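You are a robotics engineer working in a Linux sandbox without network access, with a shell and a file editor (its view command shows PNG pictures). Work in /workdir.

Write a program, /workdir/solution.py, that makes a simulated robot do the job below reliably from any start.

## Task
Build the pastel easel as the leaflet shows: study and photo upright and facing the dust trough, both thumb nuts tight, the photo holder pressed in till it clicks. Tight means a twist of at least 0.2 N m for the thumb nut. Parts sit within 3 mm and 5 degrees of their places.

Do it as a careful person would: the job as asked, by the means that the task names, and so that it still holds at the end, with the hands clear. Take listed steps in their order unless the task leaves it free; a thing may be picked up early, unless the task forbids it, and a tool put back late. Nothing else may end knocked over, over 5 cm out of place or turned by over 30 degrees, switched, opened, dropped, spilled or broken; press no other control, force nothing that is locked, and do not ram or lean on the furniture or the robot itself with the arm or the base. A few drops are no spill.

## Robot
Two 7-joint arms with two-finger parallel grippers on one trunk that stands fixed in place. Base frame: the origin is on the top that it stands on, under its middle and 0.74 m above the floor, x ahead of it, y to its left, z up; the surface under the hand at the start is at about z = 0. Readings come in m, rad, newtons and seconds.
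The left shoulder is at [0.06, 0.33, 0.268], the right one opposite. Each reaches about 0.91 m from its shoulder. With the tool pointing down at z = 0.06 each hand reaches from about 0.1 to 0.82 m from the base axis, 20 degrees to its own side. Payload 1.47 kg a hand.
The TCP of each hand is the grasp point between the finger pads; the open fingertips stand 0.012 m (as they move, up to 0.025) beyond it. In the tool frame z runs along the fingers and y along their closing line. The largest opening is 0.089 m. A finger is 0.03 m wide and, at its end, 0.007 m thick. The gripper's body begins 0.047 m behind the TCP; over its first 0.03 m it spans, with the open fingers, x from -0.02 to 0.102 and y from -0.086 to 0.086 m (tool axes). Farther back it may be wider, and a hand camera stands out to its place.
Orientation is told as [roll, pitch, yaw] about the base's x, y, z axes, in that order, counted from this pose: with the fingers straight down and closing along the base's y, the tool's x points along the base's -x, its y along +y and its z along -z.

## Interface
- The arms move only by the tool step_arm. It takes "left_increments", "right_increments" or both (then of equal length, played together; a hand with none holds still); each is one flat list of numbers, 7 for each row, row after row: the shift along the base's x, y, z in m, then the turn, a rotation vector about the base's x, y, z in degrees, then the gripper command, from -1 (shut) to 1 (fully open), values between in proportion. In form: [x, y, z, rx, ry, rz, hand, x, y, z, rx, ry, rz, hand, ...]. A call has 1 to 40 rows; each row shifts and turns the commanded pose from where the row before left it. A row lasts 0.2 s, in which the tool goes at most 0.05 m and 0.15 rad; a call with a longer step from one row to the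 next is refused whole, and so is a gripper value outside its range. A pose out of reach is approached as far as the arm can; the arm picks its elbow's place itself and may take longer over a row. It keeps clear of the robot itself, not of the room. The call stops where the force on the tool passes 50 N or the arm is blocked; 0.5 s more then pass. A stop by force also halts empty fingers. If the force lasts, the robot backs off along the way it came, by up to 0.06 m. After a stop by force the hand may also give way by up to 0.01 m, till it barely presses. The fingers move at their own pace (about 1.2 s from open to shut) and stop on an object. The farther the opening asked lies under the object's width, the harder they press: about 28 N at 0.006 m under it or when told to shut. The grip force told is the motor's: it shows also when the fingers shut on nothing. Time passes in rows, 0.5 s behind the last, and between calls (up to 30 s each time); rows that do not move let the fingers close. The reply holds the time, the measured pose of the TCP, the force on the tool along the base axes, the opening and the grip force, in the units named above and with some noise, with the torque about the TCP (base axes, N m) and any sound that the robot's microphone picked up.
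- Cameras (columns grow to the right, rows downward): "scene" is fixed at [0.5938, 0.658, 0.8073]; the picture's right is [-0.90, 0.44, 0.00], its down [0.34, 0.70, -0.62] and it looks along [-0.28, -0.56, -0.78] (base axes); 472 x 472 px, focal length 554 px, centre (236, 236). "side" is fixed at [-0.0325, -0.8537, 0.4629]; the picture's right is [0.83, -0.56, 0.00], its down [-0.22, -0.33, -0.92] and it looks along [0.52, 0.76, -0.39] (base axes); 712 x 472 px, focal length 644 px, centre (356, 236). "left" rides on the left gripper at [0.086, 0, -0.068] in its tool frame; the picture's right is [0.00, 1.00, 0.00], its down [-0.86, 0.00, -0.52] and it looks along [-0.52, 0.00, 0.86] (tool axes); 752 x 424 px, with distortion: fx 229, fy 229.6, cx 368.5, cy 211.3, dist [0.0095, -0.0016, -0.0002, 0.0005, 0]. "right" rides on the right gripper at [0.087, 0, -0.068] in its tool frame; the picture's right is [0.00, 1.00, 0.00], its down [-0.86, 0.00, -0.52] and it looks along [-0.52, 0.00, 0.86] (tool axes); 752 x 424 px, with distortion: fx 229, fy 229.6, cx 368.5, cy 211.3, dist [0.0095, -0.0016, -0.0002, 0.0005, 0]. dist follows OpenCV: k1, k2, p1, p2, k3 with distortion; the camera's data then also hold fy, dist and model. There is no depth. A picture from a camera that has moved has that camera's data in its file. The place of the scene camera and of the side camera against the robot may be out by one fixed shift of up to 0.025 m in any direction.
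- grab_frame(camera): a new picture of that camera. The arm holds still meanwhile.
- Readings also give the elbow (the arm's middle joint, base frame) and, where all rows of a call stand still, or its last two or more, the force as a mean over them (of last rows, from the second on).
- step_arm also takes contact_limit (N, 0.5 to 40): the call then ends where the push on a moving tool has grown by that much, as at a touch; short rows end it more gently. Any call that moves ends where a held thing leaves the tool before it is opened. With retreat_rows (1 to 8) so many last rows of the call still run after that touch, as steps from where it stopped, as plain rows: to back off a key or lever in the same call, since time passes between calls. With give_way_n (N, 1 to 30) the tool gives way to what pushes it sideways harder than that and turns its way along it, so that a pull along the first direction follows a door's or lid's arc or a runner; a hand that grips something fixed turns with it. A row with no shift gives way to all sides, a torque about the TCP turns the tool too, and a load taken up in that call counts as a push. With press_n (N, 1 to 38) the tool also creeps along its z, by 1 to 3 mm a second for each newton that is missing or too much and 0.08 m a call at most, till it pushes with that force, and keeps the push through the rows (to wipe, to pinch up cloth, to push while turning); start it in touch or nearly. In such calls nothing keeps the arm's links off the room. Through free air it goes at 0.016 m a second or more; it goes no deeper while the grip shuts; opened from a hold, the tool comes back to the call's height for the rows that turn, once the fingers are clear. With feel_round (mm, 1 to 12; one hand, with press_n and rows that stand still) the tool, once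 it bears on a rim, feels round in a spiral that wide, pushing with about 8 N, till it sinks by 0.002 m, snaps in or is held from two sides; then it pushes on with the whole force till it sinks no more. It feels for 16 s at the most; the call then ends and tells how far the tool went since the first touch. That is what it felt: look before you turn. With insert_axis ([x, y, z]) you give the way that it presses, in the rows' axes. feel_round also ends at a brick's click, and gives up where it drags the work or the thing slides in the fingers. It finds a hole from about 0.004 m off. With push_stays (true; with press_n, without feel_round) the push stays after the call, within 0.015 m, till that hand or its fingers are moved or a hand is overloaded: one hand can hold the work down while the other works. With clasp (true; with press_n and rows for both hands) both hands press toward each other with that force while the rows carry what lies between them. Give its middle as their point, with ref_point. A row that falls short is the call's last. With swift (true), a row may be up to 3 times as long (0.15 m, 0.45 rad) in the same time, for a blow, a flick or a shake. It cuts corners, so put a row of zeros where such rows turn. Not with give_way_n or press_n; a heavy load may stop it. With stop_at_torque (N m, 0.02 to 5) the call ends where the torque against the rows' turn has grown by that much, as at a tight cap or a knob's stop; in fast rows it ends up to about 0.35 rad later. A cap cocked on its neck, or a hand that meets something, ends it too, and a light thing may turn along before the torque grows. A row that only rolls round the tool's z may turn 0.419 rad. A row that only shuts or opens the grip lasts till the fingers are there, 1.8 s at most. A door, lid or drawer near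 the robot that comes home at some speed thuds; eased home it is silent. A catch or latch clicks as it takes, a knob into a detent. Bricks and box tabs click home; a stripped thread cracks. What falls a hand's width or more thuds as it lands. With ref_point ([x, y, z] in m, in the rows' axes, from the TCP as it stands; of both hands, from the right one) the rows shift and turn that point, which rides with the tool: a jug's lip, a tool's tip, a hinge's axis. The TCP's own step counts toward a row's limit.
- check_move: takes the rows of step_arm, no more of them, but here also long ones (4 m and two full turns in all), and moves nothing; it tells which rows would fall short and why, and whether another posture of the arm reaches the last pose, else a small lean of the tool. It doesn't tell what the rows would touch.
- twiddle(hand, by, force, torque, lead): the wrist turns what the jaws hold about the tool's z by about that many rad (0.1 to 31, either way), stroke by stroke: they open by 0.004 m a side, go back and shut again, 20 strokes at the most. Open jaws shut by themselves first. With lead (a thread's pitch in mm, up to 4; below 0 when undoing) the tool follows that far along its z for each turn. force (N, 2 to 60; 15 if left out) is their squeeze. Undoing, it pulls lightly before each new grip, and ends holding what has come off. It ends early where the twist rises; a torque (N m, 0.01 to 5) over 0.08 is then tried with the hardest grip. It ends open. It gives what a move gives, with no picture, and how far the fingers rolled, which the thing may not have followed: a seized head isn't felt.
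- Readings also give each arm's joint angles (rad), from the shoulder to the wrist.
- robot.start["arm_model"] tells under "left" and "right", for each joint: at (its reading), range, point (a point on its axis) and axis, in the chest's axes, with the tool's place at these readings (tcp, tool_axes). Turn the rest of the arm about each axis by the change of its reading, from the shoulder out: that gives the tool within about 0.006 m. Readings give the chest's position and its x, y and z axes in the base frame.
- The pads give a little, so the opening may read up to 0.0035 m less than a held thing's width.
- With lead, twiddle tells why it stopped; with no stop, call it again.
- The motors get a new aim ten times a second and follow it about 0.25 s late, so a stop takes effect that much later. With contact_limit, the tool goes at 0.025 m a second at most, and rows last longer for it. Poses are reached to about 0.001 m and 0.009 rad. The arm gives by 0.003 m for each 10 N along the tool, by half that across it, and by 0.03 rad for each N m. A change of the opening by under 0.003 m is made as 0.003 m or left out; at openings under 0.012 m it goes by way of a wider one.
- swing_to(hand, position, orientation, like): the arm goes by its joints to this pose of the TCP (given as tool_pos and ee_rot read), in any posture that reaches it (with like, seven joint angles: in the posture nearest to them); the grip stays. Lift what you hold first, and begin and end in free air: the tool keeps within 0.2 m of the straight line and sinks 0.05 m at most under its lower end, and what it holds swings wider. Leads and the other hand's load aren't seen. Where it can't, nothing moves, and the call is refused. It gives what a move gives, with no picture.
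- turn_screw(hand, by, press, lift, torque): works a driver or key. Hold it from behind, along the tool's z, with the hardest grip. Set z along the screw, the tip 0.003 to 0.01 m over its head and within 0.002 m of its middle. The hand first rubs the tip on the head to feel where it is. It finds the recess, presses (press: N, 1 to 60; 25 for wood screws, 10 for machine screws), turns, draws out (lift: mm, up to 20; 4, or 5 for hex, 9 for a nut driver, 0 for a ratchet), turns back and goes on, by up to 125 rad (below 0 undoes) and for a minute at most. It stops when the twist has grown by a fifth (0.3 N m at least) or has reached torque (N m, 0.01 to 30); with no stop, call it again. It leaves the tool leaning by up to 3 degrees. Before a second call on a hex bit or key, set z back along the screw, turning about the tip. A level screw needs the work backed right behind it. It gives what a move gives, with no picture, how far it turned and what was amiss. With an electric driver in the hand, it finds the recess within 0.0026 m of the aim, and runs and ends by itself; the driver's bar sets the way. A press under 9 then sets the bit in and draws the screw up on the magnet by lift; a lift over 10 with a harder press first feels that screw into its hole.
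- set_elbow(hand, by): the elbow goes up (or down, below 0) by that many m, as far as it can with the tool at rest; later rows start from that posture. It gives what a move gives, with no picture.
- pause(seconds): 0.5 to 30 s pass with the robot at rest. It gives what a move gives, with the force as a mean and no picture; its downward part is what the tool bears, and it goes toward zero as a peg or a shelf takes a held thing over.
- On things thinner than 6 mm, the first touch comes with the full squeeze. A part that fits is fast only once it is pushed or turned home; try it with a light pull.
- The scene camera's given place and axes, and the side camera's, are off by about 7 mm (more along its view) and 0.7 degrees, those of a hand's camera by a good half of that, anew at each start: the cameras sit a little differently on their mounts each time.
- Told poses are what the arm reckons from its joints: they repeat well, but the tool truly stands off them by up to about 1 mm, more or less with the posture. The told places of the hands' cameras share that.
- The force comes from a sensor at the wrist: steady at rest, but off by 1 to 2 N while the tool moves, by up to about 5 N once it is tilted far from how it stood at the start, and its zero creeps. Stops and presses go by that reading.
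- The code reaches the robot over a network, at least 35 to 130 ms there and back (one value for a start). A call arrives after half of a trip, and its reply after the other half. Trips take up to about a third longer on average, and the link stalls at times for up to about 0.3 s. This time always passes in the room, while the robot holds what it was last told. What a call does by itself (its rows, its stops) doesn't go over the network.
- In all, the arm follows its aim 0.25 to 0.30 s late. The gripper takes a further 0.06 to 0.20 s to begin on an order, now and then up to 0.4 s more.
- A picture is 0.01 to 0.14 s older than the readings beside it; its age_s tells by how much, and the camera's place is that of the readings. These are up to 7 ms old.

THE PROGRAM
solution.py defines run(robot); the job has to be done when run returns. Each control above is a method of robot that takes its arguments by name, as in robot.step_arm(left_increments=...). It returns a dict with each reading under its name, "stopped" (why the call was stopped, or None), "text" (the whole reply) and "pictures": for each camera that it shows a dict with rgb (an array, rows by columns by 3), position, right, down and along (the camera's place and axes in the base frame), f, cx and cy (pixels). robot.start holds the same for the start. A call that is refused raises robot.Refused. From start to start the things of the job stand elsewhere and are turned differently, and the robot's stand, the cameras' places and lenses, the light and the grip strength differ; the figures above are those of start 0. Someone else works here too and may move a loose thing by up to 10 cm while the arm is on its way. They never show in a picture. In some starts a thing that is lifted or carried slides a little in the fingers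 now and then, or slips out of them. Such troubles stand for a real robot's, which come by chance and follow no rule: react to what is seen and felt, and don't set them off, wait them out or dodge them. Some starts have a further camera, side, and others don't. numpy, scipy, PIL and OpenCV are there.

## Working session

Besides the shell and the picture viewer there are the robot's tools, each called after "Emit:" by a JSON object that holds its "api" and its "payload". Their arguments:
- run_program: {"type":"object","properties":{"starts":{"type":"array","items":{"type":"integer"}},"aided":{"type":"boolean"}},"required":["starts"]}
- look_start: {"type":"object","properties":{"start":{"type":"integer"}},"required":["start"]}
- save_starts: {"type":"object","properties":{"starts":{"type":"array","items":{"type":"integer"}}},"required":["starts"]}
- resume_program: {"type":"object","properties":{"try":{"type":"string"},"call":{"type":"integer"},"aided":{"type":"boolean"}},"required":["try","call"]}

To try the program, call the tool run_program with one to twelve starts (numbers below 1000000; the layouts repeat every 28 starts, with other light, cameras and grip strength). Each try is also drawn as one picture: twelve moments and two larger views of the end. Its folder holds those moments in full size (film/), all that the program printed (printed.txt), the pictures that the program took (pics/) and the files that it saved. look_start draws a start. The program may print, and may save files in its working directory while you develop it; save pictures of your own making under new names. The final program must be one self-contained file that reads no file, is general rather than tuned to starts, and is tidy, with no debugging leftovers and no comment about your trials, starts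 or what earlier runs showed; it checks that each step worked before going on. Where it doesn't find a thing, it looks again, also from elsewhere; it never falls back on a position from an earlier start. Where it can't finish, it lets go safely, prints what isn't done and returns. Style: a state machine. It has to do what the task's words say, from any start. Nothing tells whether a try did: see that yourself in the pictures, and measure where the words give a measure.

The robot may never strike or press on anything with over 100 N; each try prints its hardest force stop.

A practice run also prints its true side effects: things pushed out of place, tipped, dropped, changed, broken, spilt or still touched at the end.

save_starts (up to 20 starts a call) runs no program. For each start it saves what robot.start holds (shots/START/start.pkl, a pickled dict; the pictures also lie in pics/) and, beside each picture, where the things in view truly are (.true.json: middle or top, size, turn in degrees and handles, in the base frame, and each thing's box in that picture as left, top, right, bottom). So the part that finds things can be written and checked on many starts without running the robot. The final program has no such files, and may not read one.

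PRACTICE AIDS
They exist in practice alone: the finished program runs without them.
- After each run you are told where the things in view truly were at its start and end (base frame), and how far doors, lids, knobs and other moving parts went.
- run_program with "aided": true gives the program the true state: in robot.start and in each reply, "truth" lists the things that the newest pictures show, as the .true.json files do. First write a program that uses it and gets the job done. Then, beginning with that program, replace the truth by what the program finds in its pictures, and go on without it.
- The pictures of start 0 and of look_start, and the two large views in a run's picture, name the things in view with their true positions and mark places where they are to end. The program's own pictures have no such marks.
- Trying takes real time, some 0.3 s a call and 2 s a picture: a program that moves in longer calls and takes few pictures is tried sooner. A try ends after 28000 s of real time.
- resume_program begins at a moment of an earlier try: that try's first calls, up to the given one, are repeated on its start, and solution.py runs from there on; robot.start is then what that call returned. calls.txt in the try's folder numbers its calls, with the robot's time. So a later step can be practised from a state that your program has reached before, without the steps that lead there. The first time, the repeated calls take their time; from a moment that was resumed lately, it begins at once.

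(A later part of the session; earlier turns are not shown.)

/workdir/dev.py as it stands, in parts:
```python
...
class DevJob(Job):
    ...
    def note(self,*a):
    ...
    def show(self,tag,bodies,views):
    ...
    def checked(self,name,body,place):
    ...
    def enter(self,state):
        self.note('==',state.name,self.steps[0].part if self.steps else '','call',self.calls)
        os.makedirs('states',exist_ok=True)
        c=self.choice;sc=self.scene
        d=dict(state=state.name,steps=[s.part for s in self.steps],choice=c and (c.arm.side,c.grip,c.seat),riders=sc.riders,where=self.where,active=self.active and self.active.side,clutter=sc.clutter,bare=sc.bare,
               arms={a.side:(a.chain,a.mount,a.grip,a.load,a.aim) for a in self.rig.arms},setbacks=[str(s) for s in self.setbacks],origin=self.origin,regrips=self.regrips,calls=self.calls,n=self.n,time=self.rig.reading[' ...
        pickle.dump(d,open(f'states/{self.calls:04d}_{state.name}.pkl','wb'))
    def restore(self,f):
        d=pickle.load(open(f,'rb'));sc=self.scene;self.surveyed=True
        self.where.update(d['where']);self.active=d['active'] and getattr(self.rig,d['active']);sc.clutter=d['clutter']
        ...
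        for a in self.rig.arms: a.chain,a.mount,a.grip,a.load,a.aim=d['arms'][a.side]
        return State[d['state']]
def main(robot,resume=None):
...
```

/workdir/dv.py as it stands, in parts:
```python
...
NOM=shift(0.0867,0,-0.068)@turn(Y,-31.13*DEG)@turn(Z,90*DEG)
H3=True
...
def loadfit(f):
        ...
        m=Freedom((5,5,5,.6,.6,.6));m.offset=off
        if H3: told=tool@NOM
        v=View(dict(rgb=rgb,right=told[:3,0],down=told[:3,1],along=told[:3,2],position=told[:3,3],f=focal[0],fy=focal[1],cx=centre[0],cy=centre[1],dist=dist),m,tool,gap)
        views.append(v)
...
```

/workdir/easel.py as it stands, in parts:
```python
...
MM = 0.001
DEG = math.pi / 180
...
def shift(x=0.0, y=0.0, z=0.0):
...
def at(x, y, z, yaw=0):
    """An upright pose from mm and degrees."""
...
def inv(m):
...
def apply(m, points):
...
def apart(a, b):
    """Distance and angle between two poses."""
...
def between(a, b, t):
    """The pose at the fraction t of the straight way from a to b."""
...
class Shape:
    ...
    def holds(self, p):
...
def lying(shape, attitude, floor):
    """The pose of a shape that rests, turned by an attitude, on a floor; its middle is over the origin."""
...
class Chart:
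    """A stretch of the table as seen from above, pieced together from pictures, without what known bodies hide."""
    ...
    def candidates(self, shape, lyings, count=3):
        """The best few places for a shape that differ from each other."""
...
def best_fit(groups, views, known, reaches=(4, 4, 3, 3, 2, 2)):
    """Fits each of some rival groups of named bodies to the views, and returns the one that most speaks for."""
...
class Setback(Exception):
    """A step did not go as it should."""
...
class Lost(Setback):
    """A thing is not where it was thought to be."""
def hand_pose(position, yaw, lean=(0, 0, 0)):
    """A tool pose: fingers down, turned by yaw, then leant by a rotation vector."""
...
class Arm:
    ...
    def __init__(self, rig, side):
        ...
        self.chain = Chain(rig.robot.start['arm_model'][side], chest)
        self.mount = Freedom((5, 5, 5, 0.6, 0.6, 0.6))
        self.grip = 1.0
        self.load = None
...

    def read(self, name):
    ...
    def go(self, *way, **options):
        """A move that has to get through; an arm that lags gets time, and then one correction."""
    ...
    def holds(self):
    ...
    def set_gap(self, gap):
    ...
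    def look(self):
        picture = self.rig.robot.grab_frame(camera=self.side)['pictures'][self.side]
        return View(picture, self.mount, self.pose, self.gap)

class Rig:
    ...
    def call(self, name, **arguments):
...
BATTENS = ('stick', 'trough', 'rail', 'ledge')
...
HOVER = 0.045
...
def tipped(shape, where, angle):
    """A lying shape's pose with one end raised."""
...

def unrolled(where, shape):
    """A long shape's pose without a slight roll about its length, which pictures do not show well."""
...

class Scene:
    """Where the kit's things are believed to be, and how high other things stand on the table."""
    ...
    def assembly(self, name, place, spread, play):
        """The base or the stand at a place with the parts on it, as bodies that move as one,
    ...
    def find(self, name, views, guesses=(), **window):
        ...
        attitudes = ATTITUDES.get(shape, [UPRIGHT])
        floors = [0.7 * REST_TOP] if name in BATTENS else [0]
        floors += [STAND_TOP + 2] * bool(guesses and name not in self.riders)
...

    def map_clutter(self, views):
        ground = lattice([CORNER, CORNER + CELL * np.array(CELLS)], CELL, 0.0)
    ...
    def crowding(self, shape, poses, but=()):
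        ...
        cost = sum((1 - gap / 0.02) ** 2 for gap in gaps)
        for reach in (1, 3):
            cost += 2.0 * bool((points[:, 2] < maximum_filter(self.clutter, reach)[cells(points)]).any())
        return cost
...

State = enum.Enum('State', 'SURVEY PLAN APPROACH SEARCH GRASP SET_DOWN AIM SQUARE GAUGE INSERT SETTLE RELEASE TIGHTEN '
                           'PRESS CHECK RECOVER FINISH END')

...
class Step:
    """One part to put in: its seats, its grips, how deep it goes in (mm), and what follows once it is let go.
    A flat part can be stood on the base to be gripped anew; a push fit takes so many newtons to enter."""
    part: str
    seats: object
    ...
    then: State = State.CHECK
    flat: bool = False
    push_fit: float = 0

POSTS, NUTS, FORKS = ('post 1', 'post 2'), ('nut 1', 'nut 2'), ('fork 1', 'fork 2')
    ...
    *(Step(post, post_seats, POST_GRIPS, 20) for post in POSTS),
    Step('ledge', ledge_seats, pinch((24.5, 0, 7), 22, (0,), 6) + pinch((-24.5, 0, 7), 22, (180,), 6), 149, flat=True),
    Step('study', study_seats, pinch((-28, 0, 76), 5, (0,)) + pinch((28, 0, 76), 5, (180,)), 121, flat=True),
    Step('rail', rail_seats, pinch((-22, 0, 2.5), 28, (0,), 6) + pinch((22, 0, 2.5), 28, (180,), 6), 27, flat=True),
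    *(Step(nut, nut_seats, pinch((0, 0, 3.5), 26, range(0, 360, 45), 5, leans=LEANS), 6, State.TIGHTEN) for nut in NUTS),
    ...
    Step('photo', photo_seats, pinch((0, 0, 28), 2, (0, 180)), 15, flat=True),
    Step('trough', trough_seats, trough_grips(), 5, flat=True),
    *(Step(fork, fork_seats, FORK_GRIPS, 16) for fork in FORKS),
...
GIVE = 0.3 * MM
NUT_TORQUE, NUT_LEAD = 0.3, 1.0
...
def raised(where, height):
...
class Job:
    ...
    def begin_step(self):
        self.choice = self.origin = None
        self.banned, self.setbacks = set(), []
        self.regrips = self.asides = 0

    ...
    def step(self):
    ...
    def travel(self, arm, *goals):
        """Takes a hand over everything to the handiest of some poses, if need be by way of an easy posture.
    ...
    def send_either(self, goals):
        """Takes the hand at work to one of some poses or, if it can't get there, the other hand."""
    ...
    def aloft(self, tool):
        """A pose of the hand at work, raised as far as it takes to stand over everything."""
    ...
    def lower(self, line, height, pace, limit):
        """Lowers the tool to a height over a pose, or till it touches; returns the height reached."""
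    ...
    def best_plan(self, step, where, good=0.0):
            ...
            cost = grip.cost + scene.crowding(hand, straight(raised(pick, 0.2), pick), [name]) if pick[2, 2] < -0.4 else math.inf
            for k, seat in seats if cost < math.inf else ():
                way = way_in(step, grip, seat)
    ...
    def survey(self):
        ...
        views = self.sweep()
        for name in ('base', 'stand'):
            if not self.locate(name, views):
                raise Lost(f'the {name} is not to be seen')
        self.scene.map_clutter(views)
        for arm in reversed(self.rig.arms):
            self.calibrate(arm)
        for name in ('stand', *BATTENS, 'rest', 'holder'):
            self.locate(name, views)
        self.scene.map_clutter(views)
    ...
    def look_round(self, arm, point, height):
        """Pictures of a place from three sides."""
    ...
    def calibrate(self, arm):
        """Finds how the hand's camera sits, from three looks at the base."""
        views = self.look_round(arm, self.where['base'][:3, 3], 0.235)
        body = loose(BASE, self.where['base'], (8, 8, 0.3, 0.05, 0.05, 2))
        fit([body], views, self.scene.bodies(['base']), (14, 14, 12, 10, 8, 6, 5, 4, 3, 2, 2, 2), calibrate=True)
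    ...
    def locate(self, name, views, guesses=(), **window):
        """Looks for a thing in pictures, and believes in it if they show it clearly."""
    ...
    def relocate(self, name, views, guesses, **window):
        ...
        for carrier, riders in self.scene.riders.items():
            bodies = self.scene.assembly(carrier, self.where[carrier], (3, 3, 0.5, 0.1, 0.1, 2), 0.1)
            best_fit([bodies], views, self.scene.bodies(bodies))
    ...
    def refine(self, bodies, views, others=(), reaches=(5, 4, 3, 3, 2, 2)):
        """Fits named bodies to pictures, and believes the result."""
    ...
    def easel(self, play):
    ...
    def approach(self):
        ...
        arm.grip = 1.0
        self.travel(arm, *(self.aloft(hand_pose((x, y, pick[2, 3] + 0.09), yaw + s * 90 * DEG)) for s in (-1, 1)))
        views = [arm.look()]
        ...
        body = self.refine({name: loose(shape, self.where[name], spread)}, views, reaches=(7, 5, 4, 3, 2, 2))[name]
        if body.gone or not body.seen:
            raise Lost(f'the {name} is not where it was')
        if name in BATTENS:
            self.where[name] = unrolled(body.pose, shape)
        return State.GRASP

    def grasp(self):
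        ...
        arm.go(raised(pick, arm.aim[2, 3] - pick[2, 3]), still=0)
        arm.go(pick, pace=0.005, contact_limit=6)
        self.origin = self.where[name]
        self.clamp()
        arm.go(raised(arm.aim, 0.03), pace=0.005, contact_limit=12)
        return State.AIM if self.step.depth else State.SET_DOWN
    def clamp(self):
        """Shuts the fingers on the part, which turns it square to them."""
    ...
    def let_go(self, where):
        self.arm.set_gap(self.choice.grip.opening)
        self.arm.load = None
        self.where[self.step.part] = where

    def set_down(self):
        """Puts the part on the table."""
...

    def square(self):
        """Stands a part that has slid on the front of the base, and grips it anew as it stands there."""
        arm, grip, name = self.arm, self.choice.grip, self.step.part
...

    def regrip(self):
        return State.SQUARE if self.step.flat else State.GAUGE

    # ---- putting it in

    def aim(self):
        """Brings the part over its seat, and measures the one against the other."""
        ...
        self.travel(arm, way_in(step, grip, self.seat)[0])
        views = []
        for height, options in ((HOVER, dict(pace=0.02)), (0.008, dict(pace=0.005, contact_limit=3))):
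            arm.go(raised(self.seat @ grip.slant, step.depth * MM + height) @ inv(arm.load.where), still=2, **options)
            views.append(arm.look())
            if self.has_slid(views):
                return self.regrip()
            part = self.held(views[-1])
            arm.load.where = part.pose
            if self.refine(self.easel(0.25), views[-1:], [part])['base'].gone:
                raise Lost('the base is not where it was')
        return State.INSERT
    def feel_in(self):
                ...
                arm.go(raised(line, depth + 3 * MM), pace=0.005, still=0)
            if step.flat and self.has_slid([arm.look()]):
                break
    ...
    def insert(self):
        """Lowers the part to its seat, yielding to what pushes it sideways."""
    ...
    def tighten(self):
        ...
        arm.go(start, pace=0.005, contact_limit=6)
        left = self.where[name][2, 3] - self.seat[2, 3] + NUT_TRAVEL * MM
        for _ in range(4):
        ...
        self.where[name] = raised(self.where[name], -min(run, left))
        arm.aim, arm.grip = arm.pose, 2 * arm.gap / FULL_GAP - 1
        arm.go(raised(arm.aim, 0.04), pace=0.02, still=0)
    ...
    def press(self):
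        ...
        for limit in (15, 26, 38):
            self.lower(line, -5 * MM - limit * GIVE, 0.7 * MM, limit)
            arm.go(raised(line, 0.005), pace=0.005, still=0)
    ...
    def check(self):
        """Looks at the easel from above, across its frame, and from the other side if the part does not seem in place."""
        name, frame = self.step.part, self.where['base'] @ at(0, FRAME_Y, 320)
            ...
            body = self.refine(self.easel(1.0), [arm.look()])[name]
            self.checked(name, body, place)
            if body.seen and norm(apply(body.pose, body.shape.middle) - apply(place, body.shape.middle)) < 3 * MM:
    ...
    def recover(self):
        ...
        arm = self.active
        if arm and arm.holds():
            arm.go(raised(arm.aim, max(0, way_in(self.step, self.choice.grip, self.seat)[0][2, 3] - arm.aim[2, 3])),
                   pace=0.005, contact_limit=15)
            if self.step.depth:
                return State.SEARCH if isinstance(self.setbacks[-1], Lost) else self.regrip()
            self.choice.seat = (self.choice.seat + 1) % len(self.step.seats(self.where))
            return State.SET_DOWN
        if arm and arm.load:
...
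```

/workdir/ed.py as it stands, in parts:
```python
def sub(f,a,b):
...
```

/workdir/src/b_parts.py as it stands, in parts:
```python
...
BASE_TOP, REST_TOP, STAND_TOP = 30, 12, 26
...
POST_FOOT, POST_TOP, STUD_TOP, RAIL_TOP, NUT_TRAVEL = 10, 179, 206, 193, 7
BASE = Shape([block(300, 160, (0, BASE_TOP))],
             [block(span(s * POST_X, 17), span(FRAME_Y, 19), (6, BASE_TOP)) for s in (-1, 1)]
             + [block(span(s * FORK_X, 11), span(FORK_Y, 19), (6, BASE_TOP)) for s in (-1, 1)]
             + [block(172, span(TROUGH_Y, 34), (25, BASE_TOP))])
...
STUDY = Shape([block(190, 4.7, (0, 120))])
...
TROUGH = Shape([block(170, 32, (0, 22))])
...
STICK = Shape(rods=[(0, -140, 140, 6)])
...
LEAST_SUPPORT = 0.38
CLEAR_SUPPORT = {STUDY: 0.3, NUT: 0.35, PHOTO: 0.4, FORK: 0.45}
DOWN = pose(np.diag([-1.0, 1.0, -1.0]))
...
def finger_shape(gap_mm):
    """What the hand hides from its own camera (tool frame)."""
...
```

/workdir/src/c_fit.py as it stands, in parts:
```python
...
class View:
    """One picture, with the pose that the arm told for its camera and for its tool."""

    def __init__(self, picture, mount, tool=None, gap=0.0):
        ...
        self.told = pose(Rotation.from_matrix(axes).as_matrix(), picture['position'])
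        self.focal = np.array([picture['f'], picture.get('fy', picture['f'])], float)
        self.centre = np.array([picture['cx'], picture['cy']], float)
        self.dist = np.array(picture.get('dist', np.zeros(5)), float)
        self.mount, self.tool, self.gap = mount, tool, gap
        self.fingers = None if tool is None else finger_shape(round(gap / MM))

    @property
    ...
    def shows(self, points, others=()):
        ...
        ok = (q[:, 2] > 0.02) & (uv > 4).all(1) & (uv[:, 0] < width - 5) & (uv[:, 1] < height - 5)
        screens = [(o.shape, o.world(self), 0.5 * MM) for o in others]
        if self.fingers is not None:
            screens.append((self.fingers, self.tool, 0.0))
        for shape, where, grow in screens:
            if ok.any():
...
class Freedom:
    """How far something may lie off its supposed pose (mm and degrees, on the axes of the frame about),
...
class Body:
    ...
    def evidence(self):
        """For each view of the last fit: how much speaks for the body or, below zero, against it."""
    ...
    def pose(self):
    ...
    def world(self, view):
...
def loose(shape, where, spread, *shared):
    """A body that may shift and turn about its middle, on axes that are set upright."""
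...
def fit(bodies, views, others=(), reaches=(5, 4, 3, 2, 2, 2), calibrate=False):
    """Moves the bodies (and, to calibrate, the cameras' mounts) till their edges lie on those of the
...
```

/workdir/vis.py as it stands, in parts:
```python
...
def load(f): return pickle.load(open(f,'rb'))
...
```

View /workdir/tmp/a.png

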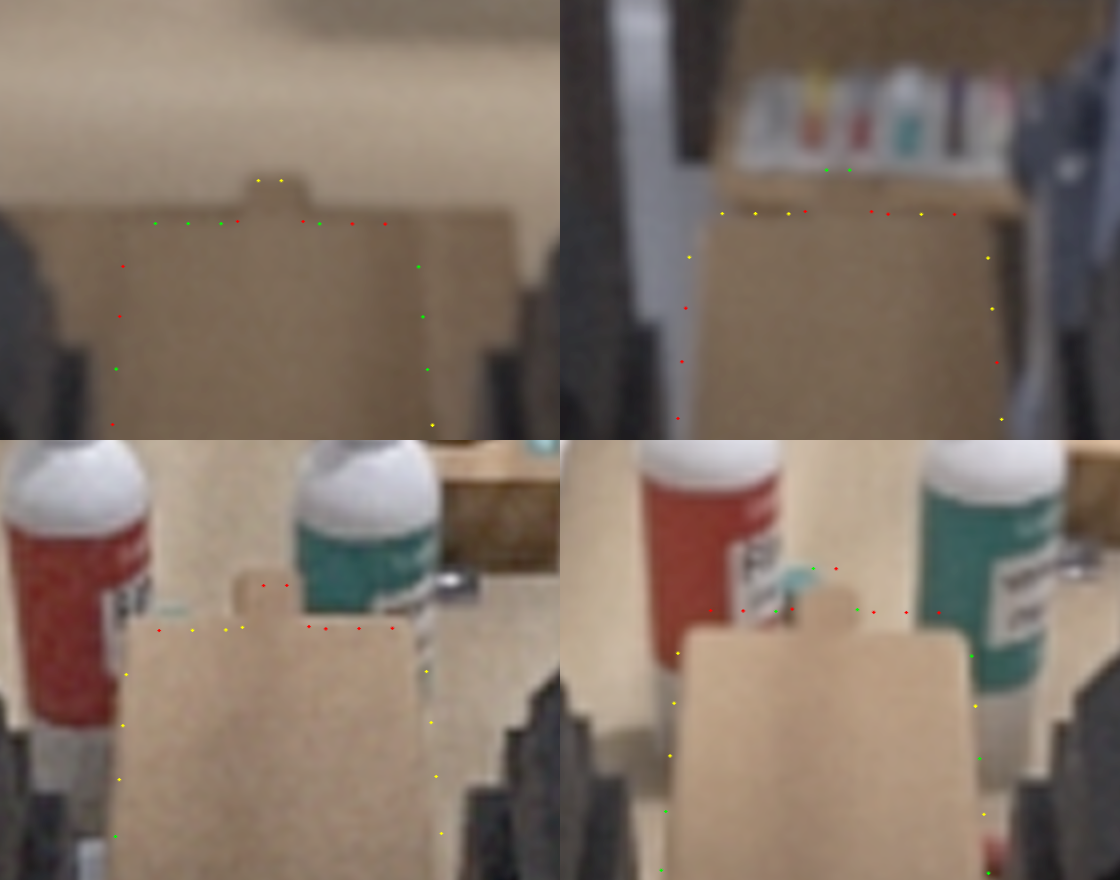

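```bash
cd /workdir && cat > /tmp/p4.py <<'E'
import sys; sys.path.insert(0,'/workdir')
from ed import *
# --- camera from the tool reading
f='src/c_fit.py'
between(f,'''    """One picture, with the pose that the arm told''',"        self.focal = ",'''    """A picture from a hand's camera, with the tool's pose and the camera's supposed pose on the tool."""

    def __init__(self, picture, tool, gap, eye, mount):
        self.rgb = np.asarray(picture['rgb'], np.float32)
        self.soft = cv2.GaussianBlur(self.rgb, (0, 0), 0.6)
''')
sub(f,'''        self.mount, self.tool, self.gap = mount, tool, gap
        self.fingers = None if tool is None else finger_shape(round(gap / MM))
''','''        self.tool, self.gap, self.told, self.mount = tool, gap, tool @ eye, mount
''')
sub(f,'''        screens = [(o.shape, o.world(self), 0.5 * MM) for o in others]
        if self.fingers is not None:
            screens.append((self.fingers, self.tool, 0.0))
''','''        screens = [(o.shape, o.world(self), 0.5 * MM) for o in others] + [(finger_shape(round(self.gap / MM)), self.tool, 0.0)]
''')
f='src/e_arm.py'
sub(f,'''        self.mount = Freedom((5, 5, 5, 0.6, 0.6, 0.6))
''','''        picture = start['pictures'][side]
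        axes = Rotation.from_matrix(np.array([picture['right'], picture['down'], picture['along']]).T).as_matrix()
        self.eye = inv(self.pose) @ pose(axes, picture['position'])
        self.mount = Freedom((5, 5, 5, 0.6, 0.6, 0.6))
''')
sub(f,"View(picture, self.mount, self.pose, self.gap)","View(picture, self.pose, self.gap, self.eye, self.mount)")
sub('dv.py',"v=View(dict(rgb=rgb,right=told[:3,0],down=told[:3,1],along=told[:3,2],position=told[:3,3],f=focal[0],fy=focal[1],cx=centre[0],cy=centre[1],dist=dist),m,tool,gap)",
"v=View(dict(rgb=rgb,f=focal[0],fy=focal[1],cx=centre[0],cy=centre[1],dist=dist),tool,gap,inv(tool)@told,m)")
sub('dv.py',"        if H3: told=tool@NOM\n","        if H3 and int(f.split('runs/')[1][:3])<21: told=tool@NOM\n")
sub('dev.py',"arms={a.side:(a.chain,a.mount,a.grip,a.load,a.aim) for a in self.rig.arms},","arms={a.side:(a.chain,a.mount,a.grip,a.load,a.aim) for a in self.rig.arms},eyes={a.side:a.eye for a in self.rig.arms},joints={a.side:a.joints for a in self.rig.arms},")
sub('dev.py',"        return State[d['state']]","        for a in self.rig.arms: a.eye=d.get('eyes',{}).get(a.side,a.eye)\n        self.saved=d\n        return State[d['state']]")
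sub('src/b_parts.py',"CLEAR_SUPPORT = {STUDY","CLEAR_SUPPORT = {BASE: 0.42, STUDY")

# --- things rest on floors
f='src/f_scene.py'
between(f,"def unrolled(","class Scene:",'''def flat(shape, where):
    """Whether a shape lies level on the table, or on the battens' rest."""
    lowest = apply(where, shape.coarse)[:, 2].min() / MM
    return np.abs(where[2, :3]).max() > math.cos(0.3 * DEG) and min(abs(lowest), abs(lowest - REST_TOP)) < 0.3


def resting(shape, where):
    """A body that may shift and turn on what it lies flat on; one that does not lie flat may also rise and tilt,
    but for a roll that its shape would not show."""
    roll = 0.05 if shape in (TROUGH, STICK) else 2.5
    return loose(shape, where, (3, 3, 0.02, 0.01, 0.01, 3) if flat(shape, where) else (3, 3, 3, roll, 2.5, 3))


''')
between(f,"        floors = [0.7 * REST_TOP]","    def map_clutter",'''        floors = [REST_TOP / 2] if name in BATTENS else [0] + [STAND_TOP + 2] * bool(guesses)
        lyings = [lying(shape, attitude, floor * MM) for attitude in attitudes for floor in floors]
        places = Chart(views, known, **window).candidates(shape, lyings, 2 + len(lyings) // 2) if lyings else []
        if name in self.riders:
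            groups = [self.assembly(name, place @ at(0, 0, 0, yaw), (4, 4, 0.02, 0.01, 0.01, 2), 0.1)
                      for place in places for yaw in (0, 180)]
            return best_fit(groups, views, known)
        if name in BATTENS:
            places = ([shift(z=side * REST_TOP / 2 * MM) @ place for place in places for side in (-1, 1)]
                      + [tipped(shape, place, pitch * DEG) for place in places for pitch in (0, -5, 5)])
        groups = [{name: resting(shape, place)} for place in places + list(guesses)]
        best_fit(groups, views, known)
        return max(groups, key=lambda group: group[name].evidence.sum() * (1.15 if flat(shape, group[name].prior) else 1))

''')
sub(f,"""        for reach in (1, 3):
            cost += 2.0 * bool(""","""        for reach, penalty in ((1, 4.0), (3, 2.0)):
            cost += penalty * bool(""")

f='src/g_steps.py'
sub(f,"SET_DOWN AIM SQUARE GAUGE INSERT SETTLE RELEASE TIGHTEN '\n                           'PRESS","SET_DOWN AIM PUT_BACK SQUARE GAUGE INSERT SETTLE '\n                           'RELEASE TIGHTEN PRESS")
between(f,'''    """One part to put in:''',"    part: str",'''    """One part to put in: its seats, its grips, how deep it goes in (mm), what follows once it is let go,
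    what to do if it slides in the fingers, and how many newtons it takes to enter if it is a push fit."""
''')
sub(f,"    flat: bool = False\n","    if_slid: State = State.GAUGE\n")
s=open(f).read()
s=s.replace("149, flat=True","149, if_slid=State.PUT_BACK").replace("27, flat=True","27, if_slid=State.PUT_BACK").replace(", 5, flat=True",", 5, if_slid=State.PUT_BACK").replace("flat=True","if_slid=State.SQUARE")
open(f,'w').write(s)

f='src/h_job.py'
sub(f,'''        for name in ('base', 'stand'):
            if not self.locate(name, views):
                raise Lost(f'the {name} is not to be seen')
        self.scene.map_clutter(views)
        for arm in reversed(self.rig.arms):
            self.calibrate(arm)
        for name in ('stand', *BATTENS, 'rest', 'holder'):
''','''        if not self.locate('base', views):
            raise Lost('the base is not to be seen')
        self.scene.map_clutter(views)
        for arm in reversed(self.rig.arms):
            self.calibrate(arm)
        if not self.locate('stand', views):
            raise Lost('the stand is not to be seen')
        for name in (*BATTENS, 'rest', 'holder'):
''')
sub(f,"loose(BASE, self.where['base'], (8, 8, 0.3, 0.05, 0.05, 2))","loose(BASE, self.where['base'], (8, 8, 0.02, 0.01, 0.01, 2))")
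sub(f,"self.scene.assembly(carrier, self.where[carrier], (3, 3, 0.5, 0.1, 0.1, 2), 0.1)","self.scene.assembly(carrier, self.where[carrier], (3, 3, 0.02, 0.01, 0.01, 2), 0.1)")
between(f,"        self.travel(arm, *(self.aloft(hand_pose((x, y, pick[2, 3] + 0.09)","        if body.gone or",'''        views = []
        with contextlib.suppress(NoWay):
            self.travel(arm, *(self.aloft(hand_pose((x, y, pick[2, 3] + 0.09), yaw + s * 90 * DEG)) for s in (-1, 1)))
            views.append(arm.look())
        self.travel(arm, self.aloft(raised(pick, 0.05)))
        views.append(arm.look())
        in_stand = name in self.scene.riders['stand']
        body = loose(shape, self.where[name], (3, 3, 0.5, 1.5, 1.5, 3)) if in_stand else resting(shape, self.where[name])
        self.refine({name: body}, views, reaches=(7, 5, 4, 3, 2, 2))
''')
sub(f,'''        if name in BATTENS:
            self.where[name] = unrolled(body.pose, shape)
''','')
sub(f,'''        arm.go(pick, pace=0.005, contact_limit=6)
        self.origin = self.where[name]
        self.clamp()
''','''        self.missed.append(pick)
        arm.go(pick, pace=0.005, contact_limit=6)
        self.origin = self.where[name]
        self.clamp()
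        self.missed.pop()
''')
sub(f,"        self.banned, self.setbacks = set(), []\n","        self.banned, self.missed, self.setbacks = set(), [], []\n")
sub(f,'''            for k, seat in seats if cost''','''            cost += 5 * sum(apart(pick, missed)[0] < 0.012 and apart(pick, missed)[1] < 20 * DEG for missed in self.missed)
            for k, seat in seats if cost''')
between(f,"    def set_down(self):","    def square(self):",'''    def lay_down(self, place, early=math.inf):
        """Lowers the part to a place and leaves it there, unless it meets something so much too early."""
        arm = self.arm
        line = place @ inv(arm.load.where)
        self.travel(arm, raised(line, HOVER))
        if self.lower(line, -4 * MM, 3 * MM, 5) > early:
            raise Setback(f'there is no room for the {self.step.part}')
        self.let_go(place)
        arm.go(raised(arm.aim, 0.06), pace=0.02, still=0)

    def set_down(self):
        """Puts the part on a free patch of the table."""
        self.lay_down(self.seat, 0.015)
        self.steps.pop(0)
        self.banned.clear()
        self.asides += 1
        return State.PLAN

    def put_back(self):
        """Lays a batten that has slid back where it lay, to take it anew."""
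        self.regrips += 1
        self.lay_down(self.origin)
        return State.APPROACH

''')
sub(f,'"""Stands a part that has slid on','"""Stands a card that has slid on')
between(f,"    def regrip(self):","    # ---- putting it in","")
sub(f,"                return self.regrip()\n","                return step.if_slid\n")
sub(f,"else self.regrip()","else self.step.if_slid")
sub(f,"if step.flat and self.has_slid","if step.if_slid is not State.GAUGE and self.has_slid")
between(f,"        left = self.where[name][2, 3] - self.seat[2, 3]","        arm.aim, arm.grip = arm.pose",'''        left, run = self.where[name][2, 3] - self.seat[2, 3] + NUT_TRAVEL * MM, 0.0
        for _ in range(4):
            reply = self.rig.call('twiddle', hand=arm.side, by=31, force=15, torque=NUT_TORQUE, lead=NUT_LEAD)
            self.note('twiddle', [t for t in reply['text'].split('\\n') if not t.startswith(('left_', 'right_', 'chest'))], arm.pose[:3, 3] - start[:3, 3])
            run += abs(reply['fingers rolled']) / (2 * math.pi) * NUT_LEAD * MM
            tight = 'torque asked for' in (reply['stopped'] or '')
            if tight or run > left + 3 * MM:
                break
        self.where[name] = raised(self.where[name], -min(run, left))
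''')
sub(f,"self.lower(line, -5 * MM - limit * GIVE, 0.7 * MM, limit)","self.lower(line, -8 * MM - 2 * limit * GIVE, 0.7 * MM, limit)")
between(f,'''        """Looks at the easel from above''',"            self.checked(",'''        """Looks at the easel from above its front and, if the part does not seem in place, from three sides."""
        name, frame = self.step.part, self.where['base'] @ at(0, 15, 320)
        place = raised(self.seat, -NUT_TRAVEL * MM * (name in NUTS))
        for arm in self.rig.arms:
            arm.grip = 1.0
        arm = self.send_either([self.aloft(frame @ at(0, 0, 0, yaw) @ DOWN) for yaw in (90, 50, 130)])
        for again in (False, True):
            views = self.look_round(arm, place[:3, 3], 0.3) if again else [arm.look()]
            body = self.refine(self.easel(1.0), views)[name]
''')
between(f,"        if arm and arm.holds():\n            line = self.origin","        if arm:\n            arm.load = None",'''        if arm and arm.holds():
            with contextlib.suppress(Setback):
                self.travel(arm, raised(self.origin @ inv(arm.load.where), HOVER))
            self.lower(arm.aim, -arm.aim[2, 3], 3 * MM, 4)
            arm.set_gap(arm.gap + 0.012)
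            arm.go(raised(arm.aim, 0.06), pace=0.02)
''')
E
python /tmp/p4.py && python build.py && grep -h -m1 -B3 -A3 'fingers rolled' runs/020_start20/calls.txt | cut -c1-300; grep -rn "fingers rolled\|'strokes'" --include=*.py --include=*.md . | grep -v 'src\|easel.py' | head -5
```

```text
(no output)
```

```bash
cd /workdir && ls && wc -l src/*.py easel.py && cat solution.py
```

```text
__pycache__
build.py
dev.py
devlib.py
dims.py
dv.py
easel.py
ed.py
heldset.py
heldstat.py
lg
pics
plantest.py
runs
shots
showfit.py
slides.py
solution.py
src
src_bak1
st.py
start0
supstat.py
sv.py
t1.py
t2.py
t3.py
t4.py
t_appr.py
t_cal.py
t_cal2.py
t_cal3.py
t_clut.py
t_find.py
t_fing.py
t_held.py
t_ortho.py
t_rel.py
t_sq.py
t_sq2.py
t_z.py
tmp
vis.py
why.py
why2.py
   226 src/a_geom.py
    69 src/b_parts.py
   243 src/c_fit.py
   166 src/d_find.py
   229 src/e_arm.py
   186 src/f_scene.py
   152 src/g_steps.py
   653 src/h_job.py
  1924 easel.py
  3848 total
import sys; sys.path.insert(0,'/workdir')
import dev
def run(robot):
    dev.main(robot)
```

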